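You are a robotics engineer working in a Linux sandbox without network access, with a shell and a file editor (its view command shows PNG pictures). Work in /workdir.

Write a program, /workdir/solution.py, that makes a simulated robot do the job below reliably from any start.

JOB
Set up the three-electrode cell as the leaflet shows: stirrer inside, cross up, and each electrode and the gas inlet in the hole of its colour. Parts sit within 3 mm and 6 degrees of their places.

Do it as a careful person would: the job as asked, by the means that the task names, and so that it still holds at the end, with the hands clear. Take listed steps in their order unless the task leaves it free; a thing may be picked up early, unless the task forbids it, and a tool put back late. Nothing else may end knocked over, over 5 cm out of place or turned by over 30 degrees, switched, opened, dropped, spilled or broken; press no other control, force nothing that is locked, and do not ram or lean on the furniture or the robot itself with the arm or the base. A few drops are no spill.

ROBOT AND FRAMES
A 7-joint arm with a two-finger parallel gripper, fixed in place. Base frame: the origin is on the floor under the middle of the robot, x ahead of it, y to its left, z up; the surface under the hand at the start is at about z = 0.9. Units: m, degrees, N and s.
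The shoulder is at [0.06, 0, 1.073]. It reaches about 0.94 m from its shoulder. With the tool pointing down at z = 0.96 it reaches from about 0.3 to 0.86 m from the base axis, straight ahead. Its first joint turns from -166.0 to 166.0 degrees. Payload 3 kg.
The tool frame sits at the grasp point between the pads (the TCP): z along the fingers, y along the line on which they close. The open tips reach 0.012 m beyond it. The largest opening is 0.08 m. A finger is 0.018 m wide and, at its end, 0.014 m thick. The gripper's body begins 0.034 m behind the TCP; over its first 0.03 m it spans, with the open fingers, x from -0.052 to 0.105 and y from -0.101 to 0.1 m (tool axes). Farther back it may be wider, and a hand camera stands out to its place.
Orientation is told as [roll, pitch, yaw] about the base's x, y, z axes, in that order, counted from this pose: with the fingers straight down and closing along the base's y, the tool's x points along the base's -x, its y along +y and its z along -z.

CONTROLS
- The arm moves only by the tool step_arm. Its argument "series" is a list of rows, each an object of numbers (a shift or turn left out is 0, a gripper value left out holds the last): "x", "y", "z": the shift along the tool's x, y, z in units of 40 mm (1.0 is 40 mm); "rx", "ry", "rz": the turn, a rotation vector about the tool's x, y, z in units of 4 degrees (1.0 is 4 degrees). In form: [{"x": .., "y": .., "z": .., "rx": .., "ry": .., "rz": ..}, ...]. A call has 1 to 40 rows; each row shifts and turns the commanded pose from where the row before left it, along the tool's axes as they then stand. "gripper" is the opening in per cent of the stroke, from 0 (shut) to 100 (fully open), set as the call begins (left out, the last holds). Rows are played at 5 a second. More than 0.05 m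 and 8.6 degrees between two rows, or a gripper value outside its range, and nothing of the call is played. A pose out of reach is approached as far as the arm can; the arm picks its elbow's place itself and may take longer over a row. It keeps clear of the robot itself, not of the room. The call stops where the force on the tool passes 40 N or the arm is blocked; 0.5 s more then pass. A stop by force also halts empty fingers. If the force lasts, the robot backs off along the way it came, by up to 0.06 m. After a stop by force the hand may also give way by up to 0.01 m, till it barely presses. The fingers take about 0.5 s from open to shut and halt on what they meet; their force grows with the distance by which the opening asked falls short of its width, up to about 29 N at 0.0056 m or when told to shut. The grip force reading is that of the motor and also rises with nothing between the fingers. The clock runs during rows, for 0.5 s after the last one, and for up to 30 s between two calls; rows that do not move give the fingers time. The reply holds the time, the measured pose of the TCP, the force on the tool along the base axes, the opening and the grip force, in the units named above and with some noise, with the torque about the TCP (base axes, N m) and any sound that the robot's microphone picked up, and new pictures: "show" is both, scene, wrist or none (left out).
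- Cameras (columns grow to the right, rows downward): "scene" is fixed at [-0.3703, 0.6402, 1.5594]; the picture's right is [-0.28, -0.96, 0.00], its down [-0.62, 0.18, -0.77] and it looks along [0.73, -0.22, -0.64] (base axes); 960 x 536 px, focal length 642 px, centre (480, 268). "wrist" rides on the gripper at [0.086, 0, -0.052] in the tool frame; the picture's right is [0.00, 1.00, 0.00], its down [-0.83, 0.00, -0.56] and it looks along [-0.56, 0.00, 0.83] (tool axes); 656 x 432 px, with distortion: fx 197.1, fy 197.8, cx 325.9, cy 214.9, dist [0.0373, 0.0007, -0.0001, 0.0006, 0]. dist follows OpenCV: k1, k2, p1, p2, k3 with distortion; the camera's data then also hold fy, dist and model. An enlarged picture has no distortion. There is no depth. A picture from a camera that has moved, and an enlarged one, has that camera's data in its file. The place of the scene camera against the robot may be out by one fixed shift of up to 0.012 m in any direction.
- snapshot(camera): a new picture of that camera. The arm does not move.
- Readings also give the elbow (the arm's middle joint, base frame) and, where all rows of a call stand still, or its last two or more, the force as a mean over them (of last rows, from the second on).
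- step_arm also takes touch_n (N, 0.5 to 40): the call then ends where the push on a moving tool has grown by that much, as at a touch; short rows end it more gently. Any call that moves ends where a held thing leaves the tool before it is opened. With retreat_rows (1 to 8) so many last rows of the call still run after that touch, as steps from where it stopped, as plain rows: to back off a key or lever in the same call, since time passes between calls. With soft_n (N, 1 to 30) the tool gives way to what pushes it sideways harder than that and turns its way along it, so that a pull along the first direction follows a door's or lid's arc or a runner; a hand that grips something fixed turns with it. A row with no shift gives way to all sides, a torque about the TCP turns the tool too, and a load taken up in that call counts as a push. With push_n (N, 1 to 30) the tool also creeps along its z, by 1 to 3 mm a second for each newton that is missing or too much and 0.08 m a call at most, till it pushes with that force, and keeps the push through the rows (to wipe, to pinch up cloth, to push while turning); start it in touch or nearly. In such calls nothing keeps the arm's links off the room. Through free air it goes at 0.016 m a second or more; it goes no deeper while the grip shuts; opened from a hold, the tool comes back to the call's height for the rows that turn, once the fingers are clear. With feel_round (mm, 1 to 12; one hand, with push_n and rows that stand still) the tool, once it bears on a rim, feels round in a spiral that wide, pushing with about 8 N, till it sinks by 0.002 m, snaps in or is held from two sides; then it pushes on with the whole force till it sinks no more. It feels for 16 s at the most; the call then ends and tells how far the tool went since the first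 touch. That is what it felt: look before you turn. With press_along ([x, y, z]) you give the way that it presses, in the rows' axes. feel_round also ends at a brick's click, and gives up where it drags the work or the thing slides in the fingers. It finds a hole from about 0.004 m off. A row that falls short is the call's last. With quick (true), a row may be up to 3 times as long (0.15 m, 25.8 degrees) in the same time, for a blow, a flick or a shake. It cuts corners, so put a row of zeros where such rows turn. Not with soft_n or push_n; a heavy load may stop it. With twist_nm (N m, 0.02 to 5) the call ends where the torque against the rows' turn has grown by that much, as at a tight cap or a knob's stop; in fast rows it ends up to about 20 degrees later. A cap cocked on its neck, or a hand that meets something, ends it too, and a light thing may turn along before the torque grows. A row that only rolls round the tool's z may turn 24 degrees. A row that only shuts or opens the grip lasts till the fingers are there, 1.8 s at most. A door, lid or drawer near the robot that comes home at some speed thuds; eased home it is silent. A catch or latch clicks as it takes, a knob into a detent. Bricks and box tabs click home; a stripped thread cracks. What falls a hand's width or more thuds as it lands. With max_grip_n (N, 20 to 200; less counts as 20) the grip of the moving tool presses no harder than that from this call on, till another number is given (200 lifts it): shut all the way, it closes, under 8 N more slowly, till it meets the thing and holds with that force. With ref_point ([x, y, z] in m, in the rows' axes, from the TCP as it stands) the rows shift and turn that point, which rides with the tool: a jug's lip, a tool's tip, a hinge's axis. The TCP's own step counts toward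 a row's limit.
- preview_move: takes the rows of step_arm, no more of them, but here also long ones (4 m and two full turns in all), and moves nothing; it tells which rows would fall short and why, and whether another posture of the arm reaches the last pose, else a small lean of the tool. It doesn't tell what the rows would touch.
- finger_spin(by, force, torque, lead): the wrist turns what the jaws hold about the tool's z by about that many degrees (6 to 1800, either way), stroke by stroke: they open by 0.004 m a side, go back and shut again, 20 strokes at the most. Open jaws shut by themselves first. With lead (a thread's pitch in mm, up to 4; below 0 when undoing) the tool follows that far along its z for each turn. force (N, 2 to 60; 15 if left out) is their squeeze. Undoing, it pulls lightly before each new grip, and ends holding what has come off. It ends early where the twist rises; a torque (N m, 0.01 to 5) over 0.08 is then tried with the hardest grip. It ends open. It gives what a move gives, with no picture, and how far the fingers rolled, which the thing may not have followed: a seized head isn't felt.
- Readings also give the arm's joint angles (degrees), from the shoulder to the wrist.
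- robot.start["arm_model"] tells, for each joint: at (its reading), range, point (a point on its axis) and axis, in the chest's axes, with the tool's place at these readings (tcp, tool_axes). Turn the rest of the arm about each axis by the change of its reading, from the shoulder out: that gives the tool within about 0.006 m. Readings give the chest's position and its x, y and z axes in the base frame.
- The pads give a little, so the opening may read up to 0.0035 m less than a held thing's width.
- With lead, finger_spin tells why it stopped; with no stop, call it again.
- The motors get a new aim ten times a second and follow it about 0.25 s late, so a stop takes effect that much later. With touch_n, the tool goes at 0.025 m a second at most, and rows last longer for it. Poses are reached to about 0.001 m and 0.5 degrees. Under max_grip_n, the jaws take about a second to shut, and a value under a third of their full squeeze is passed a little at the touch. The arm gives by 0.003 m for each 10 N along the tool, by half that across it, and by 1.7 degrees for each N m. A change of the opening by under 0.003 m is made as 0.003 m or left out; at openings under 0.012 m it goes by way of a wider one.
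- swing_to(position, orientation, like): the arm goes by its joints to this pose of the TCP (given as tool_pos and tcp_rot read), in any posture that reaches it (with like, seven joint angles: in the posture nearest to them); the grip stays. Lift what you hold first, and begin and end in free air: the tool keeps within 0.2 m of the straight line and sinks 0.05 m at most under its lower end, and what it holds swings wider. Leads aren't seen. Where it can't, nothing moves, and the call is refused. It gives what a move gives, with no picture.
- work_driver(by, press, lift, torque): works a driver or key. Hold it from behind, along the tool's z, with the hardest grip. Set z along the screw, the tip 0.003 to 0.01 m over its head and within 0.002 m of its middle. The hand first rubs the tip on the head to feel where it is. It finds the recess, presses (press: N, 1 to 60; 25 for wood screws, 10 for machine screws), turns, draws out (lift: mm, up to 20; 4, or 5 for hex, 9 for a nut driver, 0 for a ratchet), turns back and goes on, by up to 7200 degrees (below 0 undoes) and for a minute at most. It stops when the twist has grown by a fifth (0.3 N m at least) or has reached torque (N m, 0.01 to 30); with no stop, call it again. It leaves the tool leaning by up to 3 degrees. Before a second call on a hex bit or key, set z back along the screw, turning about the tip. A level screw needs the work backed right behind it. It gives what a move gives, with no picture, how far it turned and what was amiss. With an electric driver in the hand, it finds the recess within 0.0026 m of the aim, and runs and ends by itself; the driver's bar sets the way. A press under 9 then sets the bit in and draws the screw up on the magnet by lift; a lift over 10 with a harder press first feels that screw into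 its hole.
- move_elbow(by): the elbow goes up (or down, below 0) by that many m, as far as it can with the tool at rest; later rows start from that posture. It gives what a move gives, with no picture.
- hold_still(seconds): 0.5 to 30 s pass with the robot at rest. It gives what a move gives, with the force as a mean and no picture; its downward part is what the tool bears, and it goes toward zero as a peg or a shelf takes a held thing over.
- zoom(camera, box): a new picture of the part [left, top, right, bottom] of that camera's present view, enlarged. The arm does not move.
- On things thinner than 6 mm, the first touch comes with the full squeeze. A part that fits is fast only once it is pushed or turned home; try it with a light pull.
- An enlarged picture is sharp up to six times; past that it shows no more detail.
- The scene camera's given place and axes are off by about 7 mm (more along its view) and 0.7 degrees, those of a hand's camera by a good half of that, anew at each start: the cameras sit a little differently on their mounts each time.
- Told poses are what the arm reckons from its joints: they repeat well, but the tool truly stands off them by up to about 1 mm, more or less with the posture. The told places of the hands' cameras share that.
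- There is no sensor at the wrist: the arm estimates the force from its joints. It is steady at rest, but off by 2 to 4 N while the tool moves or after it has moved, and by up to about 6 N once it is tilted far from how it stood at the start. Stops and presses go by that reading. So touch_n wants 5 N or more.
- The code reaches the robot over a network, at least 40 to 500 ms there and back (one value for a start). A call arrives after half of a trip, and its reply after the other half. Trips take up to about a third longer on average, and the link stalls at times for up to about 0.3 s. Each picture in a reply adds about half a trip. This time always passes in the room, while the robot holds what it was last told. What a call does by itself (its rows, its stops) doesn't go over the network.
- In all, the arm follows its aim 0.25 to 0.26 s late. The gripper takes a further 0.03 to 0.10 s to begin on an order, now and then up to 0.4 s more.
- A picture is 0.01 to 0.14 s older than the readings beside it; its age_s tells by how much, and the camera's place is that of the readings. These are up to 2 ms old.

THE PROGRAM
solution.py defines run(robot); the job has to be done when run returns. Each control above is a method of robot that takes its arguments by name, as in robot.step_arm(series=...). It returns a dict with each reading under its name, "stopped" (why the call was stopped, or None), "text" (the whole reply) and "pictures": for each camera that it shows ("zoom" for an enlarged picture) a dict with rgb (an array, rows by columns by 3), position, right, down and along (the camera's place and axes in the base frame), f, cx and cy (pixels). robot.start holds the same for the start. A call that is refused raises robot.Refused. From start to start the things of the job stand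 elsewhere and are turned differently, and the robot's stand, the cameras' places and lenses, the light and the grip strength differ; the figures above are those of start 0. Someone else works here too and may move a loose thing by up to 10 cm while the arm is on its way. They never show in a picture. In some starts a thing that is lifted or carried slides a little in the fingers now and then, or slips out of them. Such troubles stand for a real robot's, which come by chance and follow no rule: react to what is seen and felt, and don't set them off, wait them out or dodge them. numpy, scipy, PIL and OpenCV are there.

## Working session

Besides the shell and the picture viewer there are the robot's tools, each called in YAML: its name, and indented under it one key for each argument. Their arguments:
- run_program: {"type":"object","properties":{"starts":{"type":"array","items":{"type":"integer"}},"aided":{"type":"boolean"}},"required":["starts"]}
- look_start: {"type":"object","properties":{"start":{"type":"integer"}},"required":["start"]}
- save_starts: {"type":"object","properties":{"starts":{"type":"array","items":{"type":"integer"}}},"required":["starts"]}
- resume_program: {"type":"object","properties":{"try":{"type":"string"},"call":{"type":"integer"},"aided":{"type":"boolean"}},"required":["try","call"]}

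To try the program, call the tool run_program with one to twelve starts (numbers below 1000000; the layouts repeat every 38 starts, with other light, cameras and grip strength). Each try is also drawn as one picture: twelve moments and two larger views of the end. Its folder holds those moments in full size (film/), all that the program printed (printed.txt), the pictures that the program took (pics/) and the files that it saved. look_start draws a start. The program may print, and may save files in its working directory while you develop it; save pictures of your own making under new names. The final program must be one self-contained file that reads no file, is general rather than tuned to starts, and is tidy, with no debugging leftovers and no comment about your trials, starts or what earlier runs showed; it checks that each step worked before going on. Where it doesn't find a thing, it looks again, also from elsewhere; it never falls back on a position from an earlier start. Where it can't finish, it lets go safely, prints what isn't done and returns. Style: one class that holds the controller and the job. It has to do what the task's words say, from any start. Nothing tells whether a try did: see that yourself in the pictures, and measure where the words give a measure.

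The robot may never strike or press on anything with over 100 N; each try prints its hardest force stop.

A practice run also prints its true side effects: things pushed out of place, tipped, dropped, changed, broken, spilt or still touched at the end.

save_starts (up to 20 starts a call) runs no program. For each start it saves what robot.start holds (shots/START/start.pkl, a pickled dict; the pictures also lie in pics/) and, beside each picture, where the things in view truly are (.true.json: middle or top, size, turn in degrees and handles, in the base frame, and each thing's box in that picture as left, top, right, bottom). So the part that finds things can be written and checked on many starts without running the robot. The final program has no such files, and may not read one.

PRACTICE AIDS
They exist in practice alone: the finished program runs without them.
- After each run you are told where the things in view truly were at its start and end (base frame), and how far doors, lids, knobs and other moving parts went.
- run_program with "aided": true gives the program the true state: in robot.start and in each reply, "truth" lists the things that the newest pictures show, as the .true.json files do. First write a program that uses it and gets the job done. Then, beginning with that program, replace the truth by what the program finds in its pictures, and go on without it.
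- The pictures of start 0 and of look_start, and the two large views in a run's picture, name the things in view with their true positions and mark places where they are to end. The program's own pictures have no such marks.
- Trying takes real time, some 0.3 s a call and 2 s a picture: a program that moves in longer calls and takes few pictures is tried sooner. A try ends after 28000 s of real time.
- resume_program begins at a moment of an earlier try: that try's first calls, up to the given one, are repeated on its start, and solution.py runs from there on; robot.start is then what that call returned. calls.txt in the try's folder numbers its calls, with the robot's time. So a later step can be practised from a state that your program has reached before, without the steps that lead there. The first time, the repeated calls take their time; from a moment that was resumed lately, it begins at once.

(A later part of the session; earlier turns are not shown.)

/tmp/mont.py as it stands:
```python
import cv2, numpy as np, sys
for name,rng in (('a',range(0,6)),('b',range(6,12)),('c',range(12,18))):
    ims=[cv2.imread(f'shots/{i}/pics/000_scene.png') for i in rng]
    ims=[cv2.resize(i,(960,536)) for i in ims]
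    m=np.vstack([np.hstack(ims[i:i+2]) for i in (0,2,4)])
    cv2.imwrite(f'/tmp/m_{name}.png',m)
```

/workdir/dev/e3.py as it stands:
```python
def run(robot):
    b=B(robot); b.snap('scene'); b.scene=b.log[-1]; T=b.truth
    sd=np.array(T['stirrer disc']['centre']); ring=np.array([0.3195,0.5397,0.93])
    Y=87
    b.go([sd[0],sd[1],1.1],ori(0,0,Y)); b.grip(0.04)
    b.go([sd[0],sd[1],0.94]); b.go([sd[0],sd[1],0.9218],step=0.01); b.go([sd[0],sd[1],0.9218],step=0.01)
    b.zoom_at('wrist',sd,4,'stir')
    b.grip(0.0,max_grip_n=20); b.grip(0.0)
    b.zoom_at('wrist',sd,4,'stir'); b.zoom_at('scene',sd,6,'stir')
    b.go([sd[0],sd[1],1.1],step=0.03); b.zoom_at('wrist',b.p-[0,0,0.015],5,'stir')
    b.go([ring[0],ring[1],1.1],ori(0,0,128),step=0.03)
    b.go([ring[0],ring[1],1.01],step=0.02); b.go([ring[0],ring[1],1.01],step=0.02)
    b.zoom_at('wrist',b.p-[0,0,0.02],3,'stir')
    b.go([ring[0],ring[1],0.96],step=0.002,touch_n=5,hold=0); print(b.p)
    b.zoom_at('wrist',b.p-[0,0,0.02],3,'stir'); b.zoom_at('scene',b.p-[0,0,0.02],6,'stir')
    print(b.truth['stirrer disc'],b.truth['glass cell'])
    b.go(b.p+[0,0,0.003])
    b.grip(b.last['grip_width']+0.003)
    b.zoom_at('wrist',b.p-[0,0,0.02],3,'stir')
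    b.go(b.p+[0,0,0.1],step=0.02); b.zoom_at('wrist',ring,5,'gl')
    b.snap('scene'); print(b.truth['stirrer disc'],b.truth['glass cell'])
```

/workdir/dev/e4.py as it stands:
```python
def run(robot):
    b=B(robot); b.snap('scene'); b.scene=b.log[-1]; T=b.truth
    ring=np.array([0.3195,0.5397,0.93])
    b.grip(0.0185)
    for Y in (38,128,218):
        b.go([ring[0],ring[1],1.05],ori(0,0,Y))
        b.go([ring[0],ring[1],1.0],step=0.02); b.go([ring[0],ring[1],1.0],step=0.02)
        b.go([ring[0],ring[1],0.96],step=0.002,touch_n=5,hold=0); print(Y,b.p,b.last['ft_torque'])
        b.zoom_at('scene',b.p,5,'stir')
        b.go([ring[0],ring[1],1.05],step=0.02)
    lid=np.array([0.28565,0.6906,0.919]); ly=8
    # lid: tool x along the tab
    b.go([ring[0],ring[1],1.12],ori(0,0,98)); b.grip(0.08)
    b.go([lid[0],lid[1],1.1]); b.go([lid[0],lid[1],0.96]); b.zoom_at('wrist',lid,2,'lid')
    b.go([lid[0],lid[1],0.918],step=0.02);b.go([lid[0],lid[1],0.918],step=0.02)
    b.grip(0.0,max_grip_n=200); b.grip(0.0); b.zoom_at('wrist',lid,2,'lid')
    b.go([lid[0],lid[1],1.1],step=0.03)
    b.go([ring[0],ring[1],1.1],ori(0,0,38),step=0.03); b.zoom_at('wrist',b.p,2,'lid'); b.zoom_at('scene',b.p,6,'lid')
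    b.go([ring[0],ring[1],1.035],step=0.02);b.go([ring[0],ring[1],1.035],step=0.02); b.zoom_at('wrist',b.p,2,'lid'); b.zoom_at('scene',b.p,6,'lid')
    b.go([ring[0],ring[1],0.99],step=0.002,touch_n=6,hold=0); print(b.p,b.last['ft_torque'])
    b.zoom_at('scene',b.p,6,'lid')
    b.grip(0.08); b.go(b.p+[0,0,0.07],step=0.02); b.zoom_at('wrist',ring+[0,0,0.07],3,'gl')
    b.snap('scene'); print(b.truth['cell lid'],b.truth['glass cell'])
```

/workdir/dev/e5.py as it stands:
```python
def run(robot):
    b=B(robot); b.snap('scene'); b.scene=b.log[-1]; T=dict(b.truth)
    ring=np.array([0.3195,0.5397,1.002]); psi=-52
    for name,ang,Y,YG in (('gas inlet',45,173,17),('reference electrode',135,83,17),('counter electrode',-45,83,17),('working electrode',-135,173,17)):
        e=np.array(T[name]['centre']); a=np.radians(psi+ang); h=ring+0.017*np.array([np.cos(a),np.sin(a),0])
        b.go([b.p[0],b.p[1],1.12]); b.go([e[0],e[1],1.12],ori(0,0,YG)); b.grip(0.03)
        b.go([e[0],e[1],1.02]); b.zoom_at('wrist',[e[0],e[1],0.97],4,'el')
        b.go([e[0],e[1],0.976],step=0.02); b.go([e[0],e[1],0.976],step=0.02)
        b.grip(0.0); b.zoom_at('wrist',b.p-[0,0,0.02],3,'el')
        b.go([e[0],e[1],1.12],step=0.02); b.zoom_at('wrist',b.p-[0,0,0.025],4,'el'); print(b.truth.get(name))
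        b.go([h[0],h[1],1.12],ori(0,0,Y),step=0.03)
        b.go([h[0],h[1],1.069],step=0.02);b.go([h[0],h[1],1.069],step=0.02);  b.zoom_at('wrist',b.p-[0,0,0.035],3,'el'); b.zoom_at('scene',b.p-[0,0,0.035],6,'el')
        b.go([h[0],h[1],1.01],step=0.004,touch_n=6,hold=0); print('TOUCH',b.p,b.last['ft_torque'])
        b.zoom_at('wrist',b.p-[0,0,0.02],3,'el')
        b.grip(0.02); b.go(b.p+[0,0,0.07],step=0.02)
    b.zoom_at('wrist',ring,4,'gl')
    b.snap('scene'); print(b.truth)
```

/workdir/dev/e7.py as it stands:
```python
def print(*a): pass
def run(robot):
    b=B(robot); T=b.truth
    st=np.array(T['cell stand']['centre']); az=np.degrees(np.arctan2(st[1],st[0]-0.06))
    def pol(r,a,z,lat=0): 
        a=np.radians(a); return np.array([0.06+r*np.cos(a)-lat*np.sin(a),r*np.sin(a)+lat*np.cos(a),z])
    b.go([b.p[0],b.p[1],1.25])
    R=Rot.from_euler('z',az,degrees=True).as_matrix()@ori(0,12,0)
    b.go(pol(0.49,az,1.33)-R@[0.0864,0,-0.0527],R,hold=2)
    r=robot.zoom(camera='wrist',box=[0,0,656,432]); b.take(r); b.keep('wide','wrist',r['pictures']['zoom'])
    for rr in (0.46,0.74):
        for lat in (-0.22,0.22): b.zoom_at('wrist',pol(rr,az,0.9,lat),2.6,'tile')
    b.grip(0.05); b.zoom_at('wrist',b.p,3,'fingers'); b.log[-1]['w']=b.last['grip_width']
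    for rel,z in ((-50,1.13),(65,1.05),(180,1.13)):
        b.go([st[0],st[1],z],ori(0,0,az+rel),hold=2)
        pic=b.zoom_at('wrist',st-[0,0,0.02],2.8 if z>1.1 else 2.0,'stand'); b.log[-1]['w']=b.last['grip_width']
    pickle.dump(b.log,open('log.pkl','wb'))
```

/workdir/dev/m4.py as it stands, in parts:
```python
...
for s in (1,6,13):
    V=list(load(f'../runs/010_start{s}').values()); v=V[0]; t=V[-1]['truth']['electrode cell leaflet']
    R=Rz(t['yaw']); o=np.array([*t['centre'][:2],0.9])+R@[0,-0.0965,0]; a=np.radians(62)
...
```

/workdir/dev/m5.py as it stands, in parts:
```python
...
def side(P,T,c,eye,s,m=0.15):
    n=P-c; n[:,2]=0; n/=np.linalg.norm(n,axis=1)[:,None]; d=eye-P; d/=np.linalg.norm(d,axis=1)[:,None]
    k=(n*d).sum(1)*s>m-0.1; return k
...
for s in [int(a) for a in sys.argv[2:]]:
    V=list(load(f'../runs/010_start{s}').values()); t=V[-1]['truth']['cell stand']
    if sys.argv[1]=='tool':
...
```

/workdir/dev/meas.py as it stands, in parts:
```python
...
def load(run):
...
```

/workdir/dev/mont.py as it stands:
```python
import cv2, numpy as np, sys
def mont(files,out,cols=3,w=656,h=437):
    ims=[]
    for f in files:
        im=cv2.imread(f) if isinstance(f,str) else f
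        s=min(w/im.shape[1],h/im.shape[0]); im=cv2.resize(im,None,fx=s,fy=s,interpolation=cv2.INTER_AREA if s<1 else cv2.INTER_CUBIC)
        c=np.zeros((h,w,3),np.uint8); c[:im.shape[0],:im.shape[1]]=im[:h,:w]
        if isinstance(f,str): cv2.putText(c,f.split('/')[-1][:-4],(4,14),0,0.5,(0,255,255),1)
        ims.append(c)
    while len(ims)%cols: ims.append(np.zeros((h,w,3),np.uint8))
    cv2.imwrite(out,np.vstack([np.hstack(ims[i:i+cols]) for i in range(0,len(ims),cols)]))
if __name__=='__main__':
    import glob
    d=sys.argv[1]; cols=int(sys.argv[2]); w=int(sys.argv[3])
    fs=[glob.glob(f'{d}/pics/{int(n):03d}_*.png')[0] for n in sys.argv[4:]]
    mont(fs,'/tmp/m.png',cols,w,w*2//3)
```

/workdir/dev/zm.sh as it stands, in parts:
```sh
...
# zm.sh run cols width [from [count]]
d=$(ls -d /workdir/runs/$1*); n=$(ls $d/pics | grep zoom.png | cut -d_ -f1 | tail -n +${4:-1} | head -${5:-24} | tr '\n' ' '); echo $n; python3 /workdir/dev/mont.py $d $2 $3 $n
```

```bash
cd /workdir; cat > dev/a_head.py <<'E'
"""Sets up the three-electrode cell as the leaflet shows.

Lengths are in mm and angles in degrees; a pose is a 4 x 4 matrix. Every thing is found and measured
with the wrist camera, by fitting the outlines of its known shape to the edges in the pictures.
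"""
import itertools

import cv2
import numpy as np
from numpy.linalg import inv, norm
from scipy.ndimage import gaussian_filter1d, uniform_filter1d
from scipy.optimize import minimize
from scipy.spatial.transform import Rotation

BENCH_Z = 900.0
SHOULDER = np.array([60.0, 0.0, 1073.0])
FINGERS_DOWN = np.diag([-1.0, 1.0, -1.0, 1.0])

# Frames: the stand's lies under the middle of its ring with y towards the rod, the lid's under its
# plug with y towards the tab, an electrode's under its cap, the leaflet's in its printed face.
RING_FLOOR, GLASS_FLOOR, LID_SEAT, LID_TOP, HOLDER_TOP = 30.0, 4.0, 83.0, 19.0, 60.0
HOLES = {"yellow": (12, 12), "blue": (-12, 12), "red": (12, -12), "green": (-12, -12)}
STEPS = ("glass", "stirrer", "lid", *HOLES)
TITLES = {"yellow": "gas inlet", "blue": "reference electrode", "red": "counter electrode",
          "green": "working electrode"}

# Solids as (half width, half depth, corner radius, y of the middle, lowest z, highest z).
ELECTRODE = ((0, 0, 6, 0, 0, 24), (0, 0, 2.5, 0, 24, 34), (0, 0, 3, 0, -46, 0))
SOLIDS = {
    "stand": ((62, 65, 0, 7, 0, 28), (0, 0, 35.2, 0, 28, 44), (0, 0, 4, 50, 28, 114)),
    "glass": ((0, 0, 29, 0, 0, 60),),
    "stirrer": ((0, 0, 11, 0, 0, 13),),
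    "lid": ((0, 0, 29.5, 0, 0, 19), (8.5, 15, 0, 44, 7, 19)),
    "holder": ((88, 34, 0, 0, 0, 10), (84, 17, 0, 0, 0, 60)),
    "leaflet": ((214, 156, 0, 152, -200, 5),),
    **{colour: ELECTRODE for colour in HOLES},
}

# Brightness of the leaflet's face in squares of 20 mm, from its top row down.
LEAFLET_LEAN = 62.0
LEAFLET_PRINT = (
    "878887777878899999999", "899987899778998789988", "999988999889987889888",
    "999899977998778998799", "985689966886666897699", "955538766675665786668",
    "843368655775776665568", "998798987886666788788", "788887888889999877778",
    "998898988989769844546", "998899966988557833535", "997788866885443634535",
    "966568655573334734535", "865578655688757833335", "887788877778888777777",
)

# For each kind of outline, the mix of red, green and blue that is higher on its left side.
MIXES = {
    "light": (1 / 3, 1 / 3, 1 / 3), "dark": (-1 / 3, -1 / 3, -1 / 3),
    "either": (1 / 3, 1 / 3, 1 / 3), "line": (1 / 3, 1 / 3, 1 / 3),
    "red": (1, -0.5, -0.5), "green": (-0.7, 1, -0.3), "blue": (-0.7, -0.3, 1), "yellow": (0.6, 0.4, -1),
}
HUES = {"red": 0, "yellow": 46, "green": 135, "blue": 220}


def frame(place=(0, 0, 0), yaw=0.0, turn=(0, 0, 0)):
    """The pose at a place, turned by yaw about z and then by the rotation vector turn."""
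    pose = np.eye(4)
    spin = Rotation.from_rotvec([turn, (0, 0, yaw)], degrees=True).as_matrix()
    pose[:3, :3], pose[:3, 3] = spin[0] @ spin[1], place
    return pose


def apply(pose, points):
    return np.asarray(points, float) @ pose[:3, :3].T + pose[:3, 3]


def shifted(pose, shift):
    return frame(shift) @ pose


def turn_of(pose):
    return Rotation.from_matrix(pose[:3, :3]).as_rotvec(degrees=True)


def bearing(vector):
    return float(np.degrees(np.arctan2(vector[1], vector[0])))


def heading(angle):
    return np.array([np.cos(np.radians(angle)), np.sin(np.radians(angle)), 0.0])


def lean_of(pose):
    return float(np.degrees(np.arccos(np.clip(pose[2, 2], -1, 1))))


def arc(radius, z, first=0.0, last=360.0, middle=(0, 0), count=48):
    angles = np.radians(first + (last - first) * (np.arange(count) + 0.5) / count)
    return np.c_[radius * np.cos(angles), radius * np.sin(angles), 0 * angles] + (*middle, z)


def line(start, end, count=16):
    return np.linspace(np.array(start, float), np.array(end, float), count)


E
cat > dev/c_see.py <<'E'
    # ------------------------------------------------------------------ pictures

    def picture(self, points=None):
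        """An enlarged wrist picture that takes in the points, or else the whole view."""
        size = np.array(self.lens["rgb"].shape[1::-1], float)
        low, high = np.zeros(2), size
        if points is not None:
            rays = apply(inv(self.tool @ self.mount), points)
            rays = rays[:, :2] / np.maximum(rays[:, 2:], 1.0)
            rays *= 1 + self.lens["dist"][0] * np.minimum((rays ** 2).sum(1, keepdims=True), 4)
            pixels = np.clip(rays * self.lens["f"] + (self.lens["cx"], self.lens["cy"]), 0, size)
            span = size * np.clip(1.06 * (np.ptp(pixels, axis=0) / size).max(), 1 / 5, 1)
            low = np.clip((pixels.min(0) + pixels.max(0) - span) / 2, 0, size - span)
            high = low + span
        reply = self.robot.zoom(camera="wrist", box=[float(value) for value in (*low, *high)])
        return self.develop(reply["pictures"]["zoom"])

    def develop(self, shot):
        """Turns a picture into a view, in whose colours the bench is about (1, 1, 1)."""
        rgb = cv2.GaussianBlur(np.asarray(shot["rgb"], np.float32), (0, 0), 0.8)
        if self.white is None:
            grey = rgb.mean(2)
            low, high = np.percentile(grey, (60, 85))
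            self.white = np.median(rgb[(grey >= low) & (grey <= high)], axis=0)
        lens = np.array([[shot["f"], 0, shot["cx"] - 0.5], [0, shot["f"], shot["cy"] - 0.5], [0, 0, 1]])
        view = {"rgb": rgb / self.white, "lens": lens, "tool": self.tool.copy()}
        view["free"] = np.ones(rgb.shape[:2], np.uint8)
        hand = apply(inv(self.mount), self.hand_points(self.gap))
        for point in hand[(hand[:, 2] > 20) & (norm(hand[:, :2], axis=1) < 3 * hand[:, 2])]:
            middle = (lens @ point / point[2])[:2].astype(int)
            cv2.circle(view["free"], tuple(middle.tolist()), int(9 * shot["f"] / point[2]), 0, -1)
        return view

    def eye(self, view):
        return (view["tool"] @ self.mount)[:3, 3]

    def project(self, view, points, mount=None):
        camera = view["tool"] @ (self.mount if mount is None else mount)
        rays = (points - camera[:3, 3]) @ camera[:3, :3] @ view["lens"].T
        return rays[..., :2] / np.maximum(rays[..., 2:], 1.0)

    def top_view(self, views, z, middle, half, step=1.0):
        """The level z as seen from above (x to the right, y downward), and where it is in view."""
        size = int(2 * half / step) + 1
        rgb, seen = np.ones((size, size, 3), np.float32), np.zeros((size, size), bool)
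        for view in views:
            camera = view["tool"] @ self.mount
            corner = np.array([middle[0] - half, middle[1] - half, z]) - camera[:3, 3]
            warp = view["lens"] @ camera[:3, :3].T @ np.c_[(step, 0, 0), (0, step, 0), corner]
            shrink = step * view["lens"][0, 0] / norm(corner + (half, half, 0))
            source = cv2.GaussianBlur(view["rgb"], (0, 0), max(shrink / 2.5, 0.1))
            flags = cv2.WARP_INVERSE_MAP | cv2.INTER_LINEAR
            inside = cv2.warpPerspective(np.float32(view["free"]), warp, (size, size), flags=flags) > 0.99
            rgb[inside] = cv2.warpPerspective(source, warp, (size, size), flags=flags)[inside]
            seen |= inside
        return rgb, seen

    # ------------------------------------------------------------------ fitting shapes to edges

    @staticmethod
    def outlines(name, eye):
        """The outlines of a thing, in its own frame, as (kind, points[, which of them show])."""
        near = bearing(eye)

        def sides(kind, radius, low, high):
            swing = np.degrees(np.arccos(min(radius / max(norm(eye[:2]), 1e-6), 1.0)))
            right, left = radius * heading(near + swing), radius * heading(near - swing)
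            return [(kind, line(right + (0, 0, low), right + (0, 0, high))),
                    (kind, line(left + (0, 0, high), left + (0, 0, low)))]

        def through(points, radius, z):
            crossing = points + (eye - points) * (z - points[:, 2:]) / (eye[2] - points[:, 2:])
            return norm(crossing[:, :2], axis=1) < radius

        if name == "stand":
            floor, lip = arc(29.4, RING_FLOOR), arc(29.4, 42.3)
            found = [("light", floor, through(floor, 28.5, 42.3)),
                     ("light", lip, through(lip, 28.5, RING_FLOOR))]
            corners = np.array([(61.6, -57.5, 0), (61.6, 71.6, 0), (-61.6, 71.6, 0), (-61.6, -57.5, 0)])
            for start, end in zip(corners, np.roll(corners, -1, axis=0)):
                facing = np.cross(end - start, eye - start)[2] < 0
                found.append(("dark", line(start, end, 28)[3:-3] + (0, 0, 0.5 if facing else 27.7)))
            return found
        if name == "glass":
            return [("line", arc(29, 22)), ("line", arc(29, 40)),
                    ("either", arc(29, 60, near + 90, near + 270, count=24)),
                    ("either", arc(26.4, 60, near - 70, near + 70, count=20)),
                    ("either", arc(29, 0, near - 70, near + 70, count=20)), *sides("either", 29, 4, 56)]
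        if name == "stirrer":
            rib = (line((3.5, -1.5, 13), (9, -1.5, 13), 6), line((9, 1.5, 13), (3.5, 1.5, 13), 6))
            found = [("light", apply(frame(yaw=yaw), side)) for yaw in range(0, 360, 90) for side in rib]
            return found + [("light", arc(10.8, 9, near - 70, near + 70, count=14))]
        if name == "lid":
            found = [(colour, arc(8.9, LID_TOP, middle=hole, count=32)) for colour, hole in HOLES.items()]
            return found
        return [*sides(name, 6, 2, 22), (name, arc(6, 0, near - 70, near + 70, count=12)),
                (name, arc(5.6, 23.6, near + 105, near + 255, count=12))]

    def edges(self, view, name, pose, mount, reach):
        """For points along a thing's outlines: the edge found across each, within reach of it."""
        eye = apply(inv(pose), (view["tool"] @ mount)[:3, 3])
        width = max(reach * view["lens"][0, 0] / norm(eye), 2.5)
        pitch = max(0.5, width / 16)
        steps = np.arange(-int(width / pitch) - 5, int(width / pitch) + 6) * pitch
        found = []
        for kind, points, *shows in self.outlines(name, eye):
            pixels = self.project(view, apply(pose, points), mount)
            along = np.gradient(pixels, axis=0)
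            left = along[:, ::-1] * (1, -1) / (norm(along, axis=1, keepdims=True) + 1e-9)
            grid = np.float32(pixels[:, None] + left[:, None] * steps[:, None])
            strip = cv2.remap(view["rgb"], grid[..., 0], grid[..., 1], cv2.INTER_LINEAR,
                              borderMode=cv2.BORDER_REPLICATE) @ np.array(MIXES[kind])
            strip = gaussian_filter1d(uniform_filter1d(strip, 3, axis=0), 0.8, axis=1)
            if kind == "line":
                strength = (strip[:, :-8] + strip[:, 8:]) / 2 - strip[:, 4:-4]
            else:
                strength = strip[:, 5:-3] - strip[:, 3:-5]
                strength = np.abs(strength) if kind == "either" else strength
            offsets = steps[4:-4]
            best = (strength / (1 + (offsets / width) ** 2))[:, 1:-1].argmax(1) + 1
            before, peak, after = (strength[np.arange(len(best)), best + k] for k in (-1, 0, 1))
            bend = np.minimum(before - 2 * peak + after, -1e-9)
            offset = offsets[best] + pitch * np.clip((before - after) / bend / 2, -1, 1)
            keep = ((pixels > 2) & (pixels < np.array(view["free"].shape[::-1]) - 3)).all(1)
            keep &= shows[0] if shows else True
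            found.append(np.c_[points, left, pixels + left * offset[:, None], offset, peak > 0.004][keep])
        return np.concatenate(found), width

    def fit(self, name, pose, views, spread, reach=4.0, axes=None, mount_spread=(0,) * 6):
        """Moves a pose, by about spread in the given axes, till the outlines lie on the edges.

        Returns the pose, the share of the outlines that found an edge in the poorest view, and the
        camera's mount, which moves too if it is given a spread.
        """
        pivot = np.eye(4) if axes is None else axes.copy()
        pivot[:3, 3] = apply(pose, (0, 0, SOLIDS[name][0][5] / 2))
        local = inv(pivot) @ pose
        spread = np.array([*spread, *mount_spread], float)
        basis = np.diag(spread)[:, spread > 0]

        def moved(state):
            change = basis @ state
            return (pivot @ frame(change[:3], turn=change[3:6]) @ local,
                    self.mount @ frame(change[6:9], turn=change[9:]))

        def misses(state, marks):
            now, mount = moved(state)
            return np.concatenate([((self.project(view, apply(now, m[:, :3]), mount) - m[:, 5:7])
                                    * m[:, 3:5]).sum(1) for view, m in zip(views, marks)])

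        state, unit = np.zeros(basis.shape[1]), np.eye(basis.shape[1])
        for span in np.geomspace(reach, 0.6, 5):
            marks, widths = zip(*(self.edges(view, name, *moved(state), span) for view in views))
            sharp = np.concatenate([m[:, 8] for m in marks])
            scale = np.concatenate([np.full(len(m), width / 5) for m, width in zip(marks, widths)])
            miss = misses(state, marks)
            slopes = np.stack([(misses(state + 0.01 * d, marks) - miss) / 0.01 for d in unit], axis=1)
            step = np.zeros(len(state))
            for softness in (4, 2, 1, 1):
                weight = sharp / (1 + ((miss + slopes @ step) / scale / softness) ** 2) / (2 * scale) ** 2
                step = -np.linalg.solve(slopes.T @ (slopes * weight[:, None]) + unit,
                                        slopes.T @ (weight * miss) + state)
            state += step
        shares = []
        for view in views:
            marks, width = self.edges(view, name, *moved(state), 1.6)
            hits = (np.abs(marks[:, 7]) < max(0.8, width / 5)) & (marks[:, 8] > 0)
            shares.append(hits.sum() / max(len(hits), 40))
        pose, mount = moved(state)
        return pose, min(shares), mount

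    # ------------------------------------------------------------------ searching pictures

    @staticmethod
    def peaks(score, middle, half, floor, apart):
        """Place and index of the best local maxima of a map laid out like a top view."""
        step = 2 * half / (len(score) - 1)
        highest = cv2.dilate(score, np.ones((int(2 * apart / step) + 1,) * 2, np.uint8))
        rows, columns = np.nonzero((score >= highest) & (score > floor))
        order = np.argsort(-score[rows, columns])[:12]
        return [(np.array([columns[k], rows[k]]) * step + middle[:2] - half, (rows[k], columns[k]))
                for k in order]

    def blobs(self, views, z, middle, half, colour):
        """Middles of the patches of a colour that are about the size of a cap or a ring."""
        rgb, seen = self.top_view(views, z, middle, half)
        hue, saturation, value = cv2.split(cv2.cvtColor(rgb, cv2.COLOR_RGB2HSV))
        mask = (np.abs((hue - HUES[colour] + 180) % 360 - 180) < (35 if colour == "green" else 18))
        mask &= seen & (saturation > (0.48 if colour == "blue" else 0.36)) & (saturation * value > 0.09)
        _, _, stats, middles = cv2.connectedComponentsWithStats(np.uint8(mask))
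        return [place + middle[:2] - half for place, area in zip(middles[1:], stats[1:, 4]) if 50 < area < 900]

    def guess_stand(self, views, z, middle, half):
        rgb, seen = self.top_view(views, z + 28, middle, half + 100, 2.0)
        dark = np.float32((rgb.mean(2) < 0.47) & seen)
        radius = np.hypot(*np.mgrid[-100:101:2, -100:101:2])
        plate, around = (radius > 37) & (radius < 55), (radius > 90) & (radius < 100)
        score = cv2.filter2D(dark, -1, plate / plate.sum() - 0.5 * around / around.sum())[50:-50, 50:-50]
        for place, (row, column) in self.peaks(cv2.GaussianBlur(score, (0, 0), 2), middle, half, 0.55, 50):
            rim = arc(73, 0)[:, :2]
            corners = dark[tuple(np.int32(rim[:, ::-1] / 2 + (row + 50, column + 50)).T)]
            yaw = np.angle((corners * (rim @ (1, 1j)) ** 4).sum(), deg=True) / 4 + 45
            for quarter in range(0, 360, 90):
                yield frame((*place, z), yaw + quarter)

    def guess_glass(self, views, z, middle, half):
        x, y = np.mgrid[-33:34, -33:34][::-1]
        score = 0.0
        for height, radius in ((0, 29), (22, 29), (40, 29), (60, 29), (60, 26.4)):
            rgb, seen = self.top_view(views, z + height, middle, half + 33)
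            grey = cv2.GaussianBlur(rgb.mean(2), (0, 0), 0.6)
            gx, gy = (cv2.Sobel(grey, -1, *order, scale=1 / 8) for order in ((1, 0), (0, 1)))
            power, cosine, sine = (cv2.GaussianBlur(part, (0, 0), 1.0)
                                   for part in (gx * gx + gy * gy, gx * gx - gy * gy, 2 * gx * gy))
            ring = np.exp(-(np.hypot(x, y) - radius) ** 2 / 2 + 2j * np.arctan2(y, x))
            ring /= np.abs(ring).sum()
            match = sum(cv2.filter2D(part * seen / (power + 0.005 ** 2), -1, kernel)
                        for part, kernel in ((cosine, ring.real), (sine, ring.imag)))
            score = score + np.minimum(match[33:-33, 33:-33], 0.45) / 5
        for place, _ in self.peaks(score, middle, half, 0.12, 25):
            yield frame((*place, z))

    def guess_stirrer(self, views, z, middle, half):
        rgb, seen = self.top_view(views, z + 13, middle, half + 12, 0.75)
        grey, yaws, scores = rgb.mean(2), range(0, 90, 15), []
        x, y = 0.75 * np.mgrid[-16:17, -16:17][::-1]
        disc = np.float32(np.hypot(x, y) < 9.5)
        disc /= disc.sum()
        variance = cv2.filter2D(grey * grey, -1, disc) - cv2.filter2D(grey, -1, disc) ** 2
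        for yaw in yaws:
            turned = (x + 1j * y) * np.exp(-1j * np.radians(yaw))
            cross = np.clip(2.5 - np.minimum(abs(turned.real), abs(turned.imag)), 0, 1.5)
            cross -= (cross * disc).sum()
            scores.append(cv2.filter2D(grey, -1, cross * disc / np.sqrt((cross ** 2 * disc).sum())))
        score = (np.max(scores, axis=0) * seen / np.sqrt(np.abs(variance) + 0.02 ** 2))[16:-16, 16:-16]
        for place, (row, column) in self.peaks(np.float32(score), middle, half, 0.45, 12):
            yield frame((*place, z), yaws[np.argmax([s[row + 16, column + 16] for s in scores])])

    def guess_lid(self, views, z, middle, half):
        rings = [(complex(*HOLES[colour]), complex(*place)) for colour in HOLES
                 for place in self.blobs(views, z + LID_TOP, middle, half + 28, colour)]
        found = []
        for (hole_a, ring_a), (hole_b, ring_b) in itertools.combinations(rings, 2):
            turn = (ring_a - ring_b) / (hole_a - hole_b) if hole_a != hole_b else 0
            origin = ring_a - turn * hole_a
            support = sum(abs(origin + turn * hole - ring) < 5 for hole, ring in rings)
            if 0.8 < abs(turn) < 1.25 and support >= 3 and all(abs(origin - old) > 10 for old in found):
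                found.append(origin)
                yield frame((origin.real, origin.imag, z), np.angle(turn, deg=True))

    def guesses(self, name, views, z, middle, half):
        """Rough poses of a thing whose origin lies at about z, within half of a middle."""
        if name in HOLES:
            return [frame((*place, z)) for place in self.blobs(views, z + 12, middle, half + 20, name)]
        return list(getattr(self, "guess_" + name)(views, z, middle, half))

    def plausible(self, name, pose, view):
        """False for the leaflet's drawings, for what it hides and for what another thing explains."""
        place = apply(pose, (0, 0, SOLIDS[name][0][5] / 2))
        if "leaflet" in self.poses:
            far, near = apply(inv(self.poses["leaflet"]), [place, self.eye(view)])
            crossing = near + (far - near) * near[2] / (near[2] - far[2])
            if far[2] < 6 and abs(crossing[0]) < 210 and crossing[1] < 305:
                return False
        return norm(place[:2] - SHOULDER[:2]) < 1020

    def spot(self, name, views, z, middle, half):
        """The pose of a thing in these views, or None."""
        best, best_share = None, LEAST_SHARE.get(name, LEAST_SHARE["cap"])
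        for guess in self.guesses(name, views, z, np.asarray(middle, float), half):
            place = apply(guess, (0, 0, SOLIDS[name][0][5] / 2))
            view = min(views, key=lambda v: np.abs(
                2 * self.project(v, place) / v["free"].shape[::-1] - 1).max())
            if self.plausible(name, guess, view):
                spread = (6, 6, 2, 0, 0, 10 if name in ("stand", "lid", "stirrer") else 0)
                pose, share, _ = self.fit(name, guess, [view], spread, 9 if name == "stand" else 3)
                if share > best_share:
                    best, best_share = pose, share
        return best

    def spot_leaflet(self, view, middle):
        """The leaflet's pose, from where its print matches the view best, or None."""
        shades = np.array([[float(digit) for digit in row] for row in LEAFLET_PRINT]).ravel()
        x, y = np.meshgrid(np.arange(-200, 201, 20), np.arange(290, 0, -20))
        face = apply(frame(turn=(LEAFLET_LEAN, 0, 0)), np.c_[x.ravel(), y.ravel(), 0 * x.ravel()])
        grey = cv2.GaussianBlur(view["rgb"].mean(2), (0, 0), 3)
        layers = np.dstack([grey, np.float32(view["free"])])

        def match(places, yaw):
            feet = np.c_[places, np.full(len(places), self.bench)]
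            pixels = np.float32(self.project(view, apply(frame(yaw=yaw), face) + feet[:, None]))
            seen, weight = cv2.split(cv2.remap(layers, pixels[..., 0], pixels[..., 1], cv2.INTER_LINEAR))
            total = weight.sum(1, keepdims=True) + 1e-6
            a, b = (part - (part * weight).sum(1, keepdims=True) / total for part in (seen, shades))
            alike = (a * b * weight).sum(1) / np.sqrt((a * a * weight).sum(1) * (b * b * weight).sum(1) + 1e-6)
            return alike * np.minimum(total[:, 0] / 180, 1)

        places = middle[:2] + np.mgrid[-330:331:15, -330:331:15].reshape(2, -1).T
        yaws = bearing(middle - SHOULDER) - 90 + np.arange(-70, 71, 5)
        scores = np.array([match(places, yaw) for yaw in yaws])
        row, column = np.unravel_index(scores.argmax(), scores.shape)
        first = np.array([*places[column], yaws[row]])
        result = minimize(lambda v: -match(v[None, :2], v[2])[0], first, method="Nelder-Mead",
                          options={"initial_simplex": first + np.r_[np.zeros((1, 3)), np.diag((8, 8, 3))],
                                   "xatol": 0.3})
        if -result.fun < 0.65:
            return None
        return frame((*result.x[:2], self.bench), result.x[2]) @ frame(turn=(LEAFLET_LEAN, 0, 0))

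E
cat > dev/b_init.py <<'E'
LEAST_SHARE = {"stand": 0.45, "glass": 0.3, "stirrer": 0.45, "lid": 0.45, "cap": 0.45}


class CellBuilder:
    """The controller of the arm and the job of setting up the cell."""

    def __init__(self, robot):
        self.robot = robot
        self.tool, self.gap, self.force = np.eye(4), 80.0, np.zeros(3)
        self.read(robot.start)
        self.lens = robot.start["pictures"]["wrist"]
        camera = np.eye(4)
        axes = np.column_stack([self.lens[axis] for axis in ("right", "down", "along")])
        camera[:3, :3] = Rotation.from_matrix(axes).as_matrix()
        camera[:3, 3] = 1000 * np.array(self.lens["position"])
        self.mount = inv(self.tool) @ camera
        self.white = None
        self.bench = BENCH_Z
        self.poses = {}
        self.held, self.in_hand = None, None
        self.done = []

    def read(self, reply):
        self.tool = np.eye(4)
        self.tool[:3, :3] = Rotation.from_euler("xyz", reply["tcp_rot"], degrees=True).as_matrix()
        self.tool[:3, 3] = 1000 * np.array(reply["tool_pos"])
        self.tool = self.tool @ FINGERS_DOWN
        self.gap, self.force = 1000 * reply["grip_width"], np.array(reply["force"])
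        return reply

    @staticmethod
    def skin(x, y, z, pitch):
        """Points all over the surface of the box with these ranges."""
        ticks = [np.linspace(low, high, int(np.ceil(abs(high - low) / pitch)) + 1) for low, high in (x, y, z)]
        points = np.stack(np.meshgrid(*ticks), axis=-1).reshape(-1, 3)
        return points[((points == points.min(0)) | (points == points.max(0))).any(1)]

    def hand_points(self, gap):
        """Points on the fingers, the gripper's body and the camera, in the tool frame."""
        finger = np.concatenate([self.skin((-9, 9), (0, 14), (-6, 12), 4.5),
                                 self.skin((-10, 10), (3, 20), (-15, -8), 7),
                                 self.skin((-10.5, 10.5), (3, 27), (-34, -20), 7)]) + (0, gap / 2, 0)
        return np.concatenate([finger, finger * (1, -1, 1), self.body])

    body = None

E
cat > dev/off.py <<'E'
import sys,types,time; sys.path.insert(0,'/workdir/dev')
import numpy as np, cv2, pickle, glob
src=''.join(open(f'/workdir/dev/{p}.py').read() for p in ('a_head','b_init','c_see'))
exec(compile(src,'core','exec'))
import meas
NAMES={'stand':'cell stand','glass':'glass cell','stirrer':'stirrer disc','lid':'cell lid','yellow':'gas inlet','blue':'reference electrode','red':'counter electrode','green':'working electrode','leaflet':'electrode cell leaflet'}
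def true_pose(name,truth):
    t=truth[NAMES[name]]; c=np.array(t['centre'])*1000; z=t['foot_top_z'][0]*1000
    off={'stand':-7,'lid':-14.5,'leaflet':-96.5}.get(name,0)
    return frame((c[0],c[1],z+(46 if name in HOLES else 0)),t['yaw'])@frame((0,off,0))
def setup(run,k):
    rb=types.SimpleNamespace(start=pickle.load(open(f'/workdir/shots/{k}/start.pkl','rb')))
    c=CellBuilder(rb); c.body=np.concatenate([c.skin((-20,20),(-100,100),(-100,-34),10)])
    V=[]
    for d in meas.load(f'/workdir/runs/{run}_start{k}').values():
        c.tool=np.eye(4); c.tool[:3,:3]=d['R']; c.tool[:3,3]=d['p']*1000; c.gap=d.get('w',0.08)*1000
        v=c.develop(d); v['truth']=d['truth']; V.append(v)
    return c,V
def overlay(c,v,name,pose,zoom=1):
    im=np.clip(v['rgb']*190,0,255).astype(np.uint8)[:,:,::-1].copy()
    im=cv2.resize(im,None,fx=zoom,fy=zoom,interpolation=cv2.INTER_CUBIC)
    m,w=c.edges(v,name,pose,c.mount,1.6); uv=c.project(v,apply(pose,m[:,:3]))
    for u,a in zip(uv,m):
        ok=abs(a[7])<max(0.8,w/5) and a[8]
        cv2.circle(im,tuple((((u+.5)*zoom-.5)*16).astype(int).tolist()),14,(0,255,0) if ok else (255,0,255),-1,cv2.LINE_AA,4)
    return im
E
cat > /tmp/t.py <<'E'
exec(open('/workdir/dev/off.py').read())
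for k in (1,2,3,4,5,6,7,8,9,12,13,15):
    c,V=setup('010',k); T=V[0]['truth']; st=true_pose('stand',T)[:3,3]
    t=time.time(); L=c.spot_leaflet(V[0],st+heading(bearing(st-SHOULDER))*120); Lt=true_pose('leaflet',T)
    print(k,'leaf',None if L is None else ((L[:2,3]-Lt[:2,3]).round(0),round(bearing(L[:3,0])-bearing(Lt[:3,0]),1)),round(time.time()-t,1),end=' ')
    if L is not None: c.poses['leaflet']=L
    S=c.spot('stand',[V[0]],900,st+(60,-50,0),400); St=true_pose('stand',T)
    print('stand',None if S is None else ((S[:3,3]-St[:3,3]).round(0),round(bearing(S[:3,0])-bearing(St[:3,0]),1)),round(time.time()-t,1))
E
python3 /tmp/t.py
```

```text
1 leaf (array([-6.,  1.]), -1.3) 1.5 stand (array([-3., -1.,  2.]), -0.5) 1.6Traceback (most recent call last):
  File "/tmp/t.py", line 4, in <module>
    t=time.time(); L=c.spot_leaflet(V[0],st+heading(bearing(st-SHOULDER))*120); Lt=true_pose('leaflet',T)
                                                                                   ~~~~~~~~~^^^^^^^^^^^^^
  File "<string>", line 8, in true_pose
KeyError: 'electrode cell leaflet'
```

```bash
cd /workdir; ls shots/2 shots/2/pics; python3 - <<'E'
import json,glob
f=glob.glob('/workdir/shots/2/**/*scene.true.json',recursive=True)[0]; d=json.load(open(f)); print(type(d), str(d)[:300])
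E
cat >> dev/off.py <<'E'
import json
def all_truth(k,V):
    T={}
    for f in glob.glob(f'/workdir/shots/{k}/**/*.true.json',recursive=True):
        d=json.load(open(f)); d=d if isinstance(d,list) else next(v for v in d.values() if isinstance(v,list))
        T.update({t['name']:t for t in d})
    T.update(V[0]['truth']); return T
def err(name,P,T,digits=1):
    if P is None: return 'None'
    if NAMES[name] not in T: return '?'
    Q=true_pose(name,T); per=90 if name=='stirrer' else 360
    e=(P[:3,3]-Q[:3,3]).round(digits); a=(bearing(P[:3,0])-bearing(Q[:3,0])+per/2)%per-per/2
    return ' '.join(f'{x:.{digits}f}' for x in e)+(f' a{a:.1f}' if name in('stand','lid','stirrer','leaflet') else '')
E
cat > /tmp/t.py <<'E'
exec(open('/workdir/dev/off.py').read())
ims=[]
for k in (1,2,3,4,5,6,7,8,9,12,13,15):
    c,V=setup('010',k); T=all_truth(k,V); st=true_pose('stand',T)[:3,3]
    t=time.time(); L=c.spot_leaflet(V[0],st+heading(bearing(st-SHOULDER))*120)
    if L is not None: c.poses['leaflet']=L
    S=c.spot('stand',[V[0]],900,st+(60,-50,0),400)
    print(k,'leaf',err('leaflet',L,T,0),'| stand',err('stand',S,T,0),end=' | ')
    if k!=2:
        vs=V[6:9]; m0=c.mount.copy()
        P,sh,M=c.fit('stand',S,vs+[V[0]],(8,8,0.5,0,0,3),12,mount_spread=(4,4,5,.4,.4,.4))
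        c.mount=M; d=inv(m0)@M; print('cal',err('stand',P,T),round(sh,2),d[:3,3].round(1),turn_of(d).round(2),[round(c.fit('stand',P,[v],(.01,0,0,0,0,0))[1],2) for v in vs])
        if k in(1,8): ims+=[overlay(c,v,'stand',P) for v in vs]
    t=time.time()
    print('    ',' | '.join(n+' '+err(n,c.spot(n,V[1:5],900+(60 if n in HOLES else 0),st,450),T,0) for n in STEPS),round(time.time()-t,1))
from mont import mont
mont(ims,'/tmp/m.png',3)
E
python3 /tmp/t.py
```

```text
shots/2:
pics
start.pkl

shots/2/pics:
000_scene.json
000_scene.png
000_scene.true.json
000_wrist.json
000_wrist.png
000_wrist.true.json
<class 'dict'> {'time_s': 0.0, 'things': [{'name': 'cell stand', 'centre': [0.368, 0.57, 0.957], 'size': [0.124, 0.13, 0.114], 'yaw': -116.0, 'tilt': 0, 'foot_top_z': [0.9, 1.014], 'box': [424, 287, 528, 364]}, {'name': 'glass cell', 'centre': [0.225, 0.805, 0.93], 'size': [0.058, 0.058, 0.06], 'yaw': 169.0, 'tilt
1 leaf -6 1 0 a-1.3 | stand -3 -1 2 a-0.5 | cal -0.5 0.2 1.9 a0.4 0.75 [-0.8  1.7  7.4] [-0.24 -0.06 -0.83] [np.float64(0.89), np.float64(0.78), np.float64(0.75)]
     glass 61 -127 -1 | stirrer -427 -361 0 a-13.5 | lid -1 0 -1 a0.6 | yellow 4 2 -1 | blue 3 1 -1 | red 4 1 -1 | green 3 2 -1 4.0
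2 leaf None | stand 3 1 -0 a0.4 |      glass 139 -232 -2 | stirrer 3 1 0 a0.0 | lid 4 7 -6 a0.3 | yellow 6 1 -1 | blue 4 2 -1 | red 7 1 -2 | green 6 2 -1 3.5
3 leaf 0 4 0 a0.9 | stand 3 7 -4 a0.6 | cal -0.0 0.5 -3.4 a0.6 0.77 [-2.  -7.1 -5. ] [-0.05  0.07  0.02] [np.float64(0.98), np.float64(0.8), np.float64(0.77)]
     glass 59 -205 -3 | stirrer -1 -3 0 a0.8 | lid -1 -1 -3 a-0.3 | yellow -1 -0 -1 | blue -1 0 -1 | red -1 0 -2 | green -0 -0 -2 3.3
4 leaf 5 1 0 a-0.3 | stand 6 -2 3 a0.1 | cal -0.7 0.1 3.0 a0.2 0.77 [4.6 2.8 0.6] [ 0.36  0.39 -0.04] [np.float64(0.81), np.float64(0.77), np.float64(0.91)]
     glass -41 -168 -0 | stirrer -1 2 0 a0.8 | lid None | yellow 4 1 -1 | blue 4 2 -1 | red 6 1 -2 | green 5 1 -2 3.5
5 leaf None | stand -2 -0 -1 a0.2 | cal 0.2 -0.2 -1.0 a0.5 0.8 [-1.5 -1.5  2.8] [-0.31  0.   -0.28] [np.float64(0.81), np.float64(0.8), np.float64(0.94)]
     glass 97 -99 -1 | stirrer -1 -1 0 a-0.2 | lid -1 0 -2 a0.0 | yellow -101 285 -0 | blue -0 2 -1 | red -122 324 -1 | green 12 216 1 3.5
6 leaf -0 5 0 a1.1 | stand 1 -1 4 a0.4 | cal -0.4 0.4 3.8 a-0.3 0.61 [0.5 1.5 3.4] [0.12 0.12 0.86] [np.float64(0.61), np.float64(0.97), np.float64(0.76)]
     glass 161 -195 9 | stirrer -1 5 0 a-0.3 | lid -2 1 1 a-0.5 | yellow 4 -0 -1 | blue 3 -1 -1 | red 5 -1 -2 | green 4 -0 -2 4.5
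7 leaf -6 6 0 a0.6 | stand -4 5 -4 a-0.2 | cal 0.8 0.2 -3.5 a-0.6 0.76 [-4.9 -0.4 -3.2] [ 0.14 -0.31  0.38] [np.float64(0.8), np.float64(0.97), np.float64(0.76)]
     glass 112 153 -3 | stirrer 1 -0 0 a-0.1 | lid 1 -1 -2 a-0.4 | yellow -3 -1 -2 | blue -2 -2 -2 | red -3 -2 -2 | green -2 -1 -2 3.4
8 leaf 6 9 0 a0.3 | stand 2 4 1 a0.4 | cal 0.1 0.2 1.4 a-0.0 0.66 [ 0.2  0.  -0.9] [0.58 0.08 0.39] [np.float64(0.97), np.float64(0.76), np.float64(0.66)]
     glass -140 -73 -0 | stirrer -1 1 -0 a-0.2 | lid None | yellow 2 -1 -1 | blue 0 -1 -1 | red 2 -1 -2 | green 1 -1 -2 4.1
9 leaf -9 0 0 a-0.6 | stand -2 1 -1 a0.7 | cal 0.1 0.3 -0.8 a0.5 0.75 [0.9 0.1 1. ] [-0.06 -0.42 -0.06] [np.float64(0.8), np.float64(0.79), np.float64(0.75)]
     glass 145 33 -5 | stirrer -265 -351 -6 a11.7 | lid -2 1 -3 a-0.4 | yellow 1 -0 -1 | blue 0 1 -1 | red 1 -0 -2 | green 0 -0 -2 4.5
12 leaf None | stand 2 1 -5 a0.3 | cal 0.3 0.7 -4.8 a0.3 0.79 [-0.6 -3.4  1.1] [-0.25  0.26  0.16] [np.float64(0.95), np.float64(0.79), np.float64(0.95)]
     glass -78 131 -1 | stirrer 0 -4 0 a0.5 | lid None | yellow -4 -0 -1 | blue -3 -1 -1 | red -4 0 -2 | green -4 -0 -2 3.4
13 leaf ? | stand 5 -2 -4 a0.8 | cal -1.1 -0.0 -3.9 a0.9 0.77 [ 5.3 -3.6 -2.6] [-0.34  0.11 -0.03] [np.float64(0.82), np.float64(0.97), np.float64(0.77)]
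     glass -41 -155 4 | stirrer -3 -4 0 a1.0 | lid -4 -5 1 a3.7 | yellow -1 1 -1 | blue -1 1 -1 | red -1 2 -2 | green -1 2 -2 3.3
15 leaf -2 7 0 a-0.2 | stand -3 4 1 a0.2 | cal -0.0 0.6 0.8 a0.5 0.66 [-2.1 -0.6 -1.1] [ 0.03 -0.18 -0.42] [np.float64(0.79), np.float64(0.78), np.float64(0.66)]
     glass 119 -67 1 | stirrer -0 -1 1 a-0.2 | lid -5 2 -5 a0.4 | yellow 2 0 -1 | blue 1 0 -1 | red 3 -0 -2 | green 2 0 -1 3.5
```

```bash
cd /workdir; cat > /tmp/t.py <<'E'
exec(open('/workdir/dev/off.py').read())
ims=[]; ims2=[]
for k in (1,3,4,5,6,7,8,9,12,13,15):
    c,V=setup('010',k); T=all_truth(k,V); st=true_pose('stand',T)[:3,3]
    if NAMES['leaflet'] in T: c.poses['leaflet']=true_pose('leaflet',T)@frame(turn=(62,0,0))
    vs=V[6:9]; m0=c.mount.copy()
    P,sh,M=c.fit('stand',true_pose('stand',T),vs+[V[0]],(8,8,0.5,0,0,3),12,mount_spread=(4,4,5,.4,.4,.4))
    c.mount=M; d=inv(m0)@M; print(k,'cal',err('stand',P,T),round(sh,2),d[:3,3].round(1),turn_of(d).round(2))
    if k in(1,8): ims+=[overlay(c,v,'stand',P) for v in vs]
    for name in ('glass','stirrer'):
        out=[]; Q=true_pose(name,T)
        for g in c.guesses(name,V[1:5],900,st,450):
            place=apply(g,(0,0,SOLIDS[name][0][5]/2))
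            view=min(V[1:5],key=lambda v:np.abs(2*c.project(v,place)/v['free'].shape[::-1]-1).max())
            if not c.plausible(name,g,view): continue
            p,s,_=c.fit(name,g,[view],(6,6,2,0,0,10 if name=='stirrer' else 0),3)
            good=norm(p[:2,3]-Q[:2,3])<10
            out.append(('*' if good else 'S' if norm(p[:2,3]-st[:2])<90 else '')+f'{s:.2f}'+(f'({err(name,p,T)})' if good else ''))
        print('   ',name,' '.join(out))
from mont import mont
mont(ims,'/tmp/m.png',3)
E
python3 /tmp/t.py
```

```text
1 cal -0.5 0.2 -0.2 a0.4 0.75 [-0.8  0.3  9.1] [-0.27 -0.07 -0.82]
    glass S0.39 S0.19 S0.33 S0.36 S0.39 S0.36 S0.33 S0.39 S0.39 S0.39 S0.30 S0.39
    stirrer 0.21 0.45 0.39 0.52 0.18 0.52 0.47
3 cal -0.0 0.5 -0.1 a0.6 0.76 [-1.9 -5.  -7.7] [-0.    0.06  0.03]
    glass S0.29 S0.26 S0.28 S0.26 S0.28 S0.29 S0.30 S0.28 S0.43 S0.44 S0.29 S0.33
    stirrer *0.87(-1.0 -0.5 0.3 a0.7) 0.48 0.52 0.31 0.26 0.23 0.37 0.50 0.34
4 cal -0.7 0.1 -0.2 a0.3 0.77 [4.8 0.7 3.3] [ 0.27  0.37 -0.1 ]
    glass S0.36 S0.42 S0.44 S0.45 S0.45 S0.38 S0.33 S0.39 S0.32 S0.42 S0.37 S0.38
    stirrer *1.00(-1.4 -0.1 0.3 a0.9) 0.58 0.55 0.56 0.53
5 cal 0.2 -0.2 -0.1 a0.5 0.8 [-1.5 -0.9  2. ] [-0.29  0.   -0.26]
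    glass S0.26 S0.41 S0.39 S0.38 S0.40 S0.40 S0.42 S0.40 S0.40 S0.46 S0.33 S0.32
    stirrer 0.69 0.61 *1.00(-0.7 -0.4 0.3 a-0.3) 0.37 0.42 0.61 0.55 0.44 0.39 0.39 0.48 0.37
6 cal -0.4 0.4 -0.2 a-0.4 0.78 [ 0.6 -1.2  6.7] [-0.01  0.09  0.9 ]
    glass S0.29 S0.29 S0.27 S0.24 S0.32 S0.35 S0.33 S0.32 S0.40 S0.44 S0.37 S0.32
    stirrer *0.81(1.4 2.6 0.2 a-0.2) 0.35 0.37 0.48 0.23
7 cal 0.8 0.3 -0.1 a-0.6 0.76 [-5.   1.6 -6. ] [ 0.19 -0.29  0.35]
    glass S0.29 S0.41 S0.32 S0.32 S0.32 S0.29 S0.33 S0.33 S0.31 S0.30 S0.36 S0.40
    stirrer *0.97(0.1 0.8 0.2 a-0.1) 0.40 0.40
8 cal 0.1 0.2 0.2 a-0.0 0.66 [ 0.1 -0.8  0.1] [0.55 0.08 0.4 ]
    glass S0.36 S0.28 S0.39 S0.39 S0.39 S0.33 S0.31 S0.27 S0.35 S0.41 S0.30 S0.26
    stirrer *0.94(-0.9 0.5 -0.0 a-0.2) 0.47 0.45 0.37 0.31 0.47 0.31
9 cal 0.1 0.3 -0.0 a0.6 0.75 [0.9 0.5 0.3] [-0.05 -0.42 -0.06]
    glass S0.20 S0.42 S0.41 S0.41 S0.28 S0.26 S0.29 S0.26 S0.42 S0.40 S0.42 S0.42
    stirrer 0.47 0.44 0.44 0.34 0.26 0.34 0.27 0.34
12 cal 0.2 0.7 -0.1 a0.3 0.76 [-0.6 -0.4 -2.7] [-0.17  0.27  0.14]
    glass S0.28 S0.44 S0.43 S0.43 S0.30 S0.33 S0.30 S0.31 S0.32 S0.30 S0.44 S0.43
    stirrer 0.74 0.58 0.40 0.35 0.31 *0.89(-0.3 -0.4 0.3 a0.5) 0.37 0.53 0.42 0.35 S0.37 0.40
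13 cal -1.1 -0.0 -0.2 a1.0 0.77 [ 5.2 -1.2 -5.6] [-0.27  0.14 -0.04]
    glass S0.38 S0.37 S0.37 S0.35 S0.24 S0.27 S0.30 S0.33 S0.29 S0.27 S0.32 S0.36
    stirrer 0.68 0.63 *1.00(-3.1 -1.8 0.3 a1.0) 0.55 0.42 0.31 0.50 0.34 S0.40 0.39 0.48 0.40
15 cal -0.0 0.6 0.1 a0.5 0.66 [-2.1 -1.1 -0.6] [ 0.01 -0.19 -0.42]
    glass S0.31 S0.40 S0.42 S0.41 S0.43 S0.43 S0.40 S0.38 S0.33 S0.39 S0.38 S0.25
    stirrer *1.00(0.1 -0.6 0.6 a-0.2) 0.44 0.48
```

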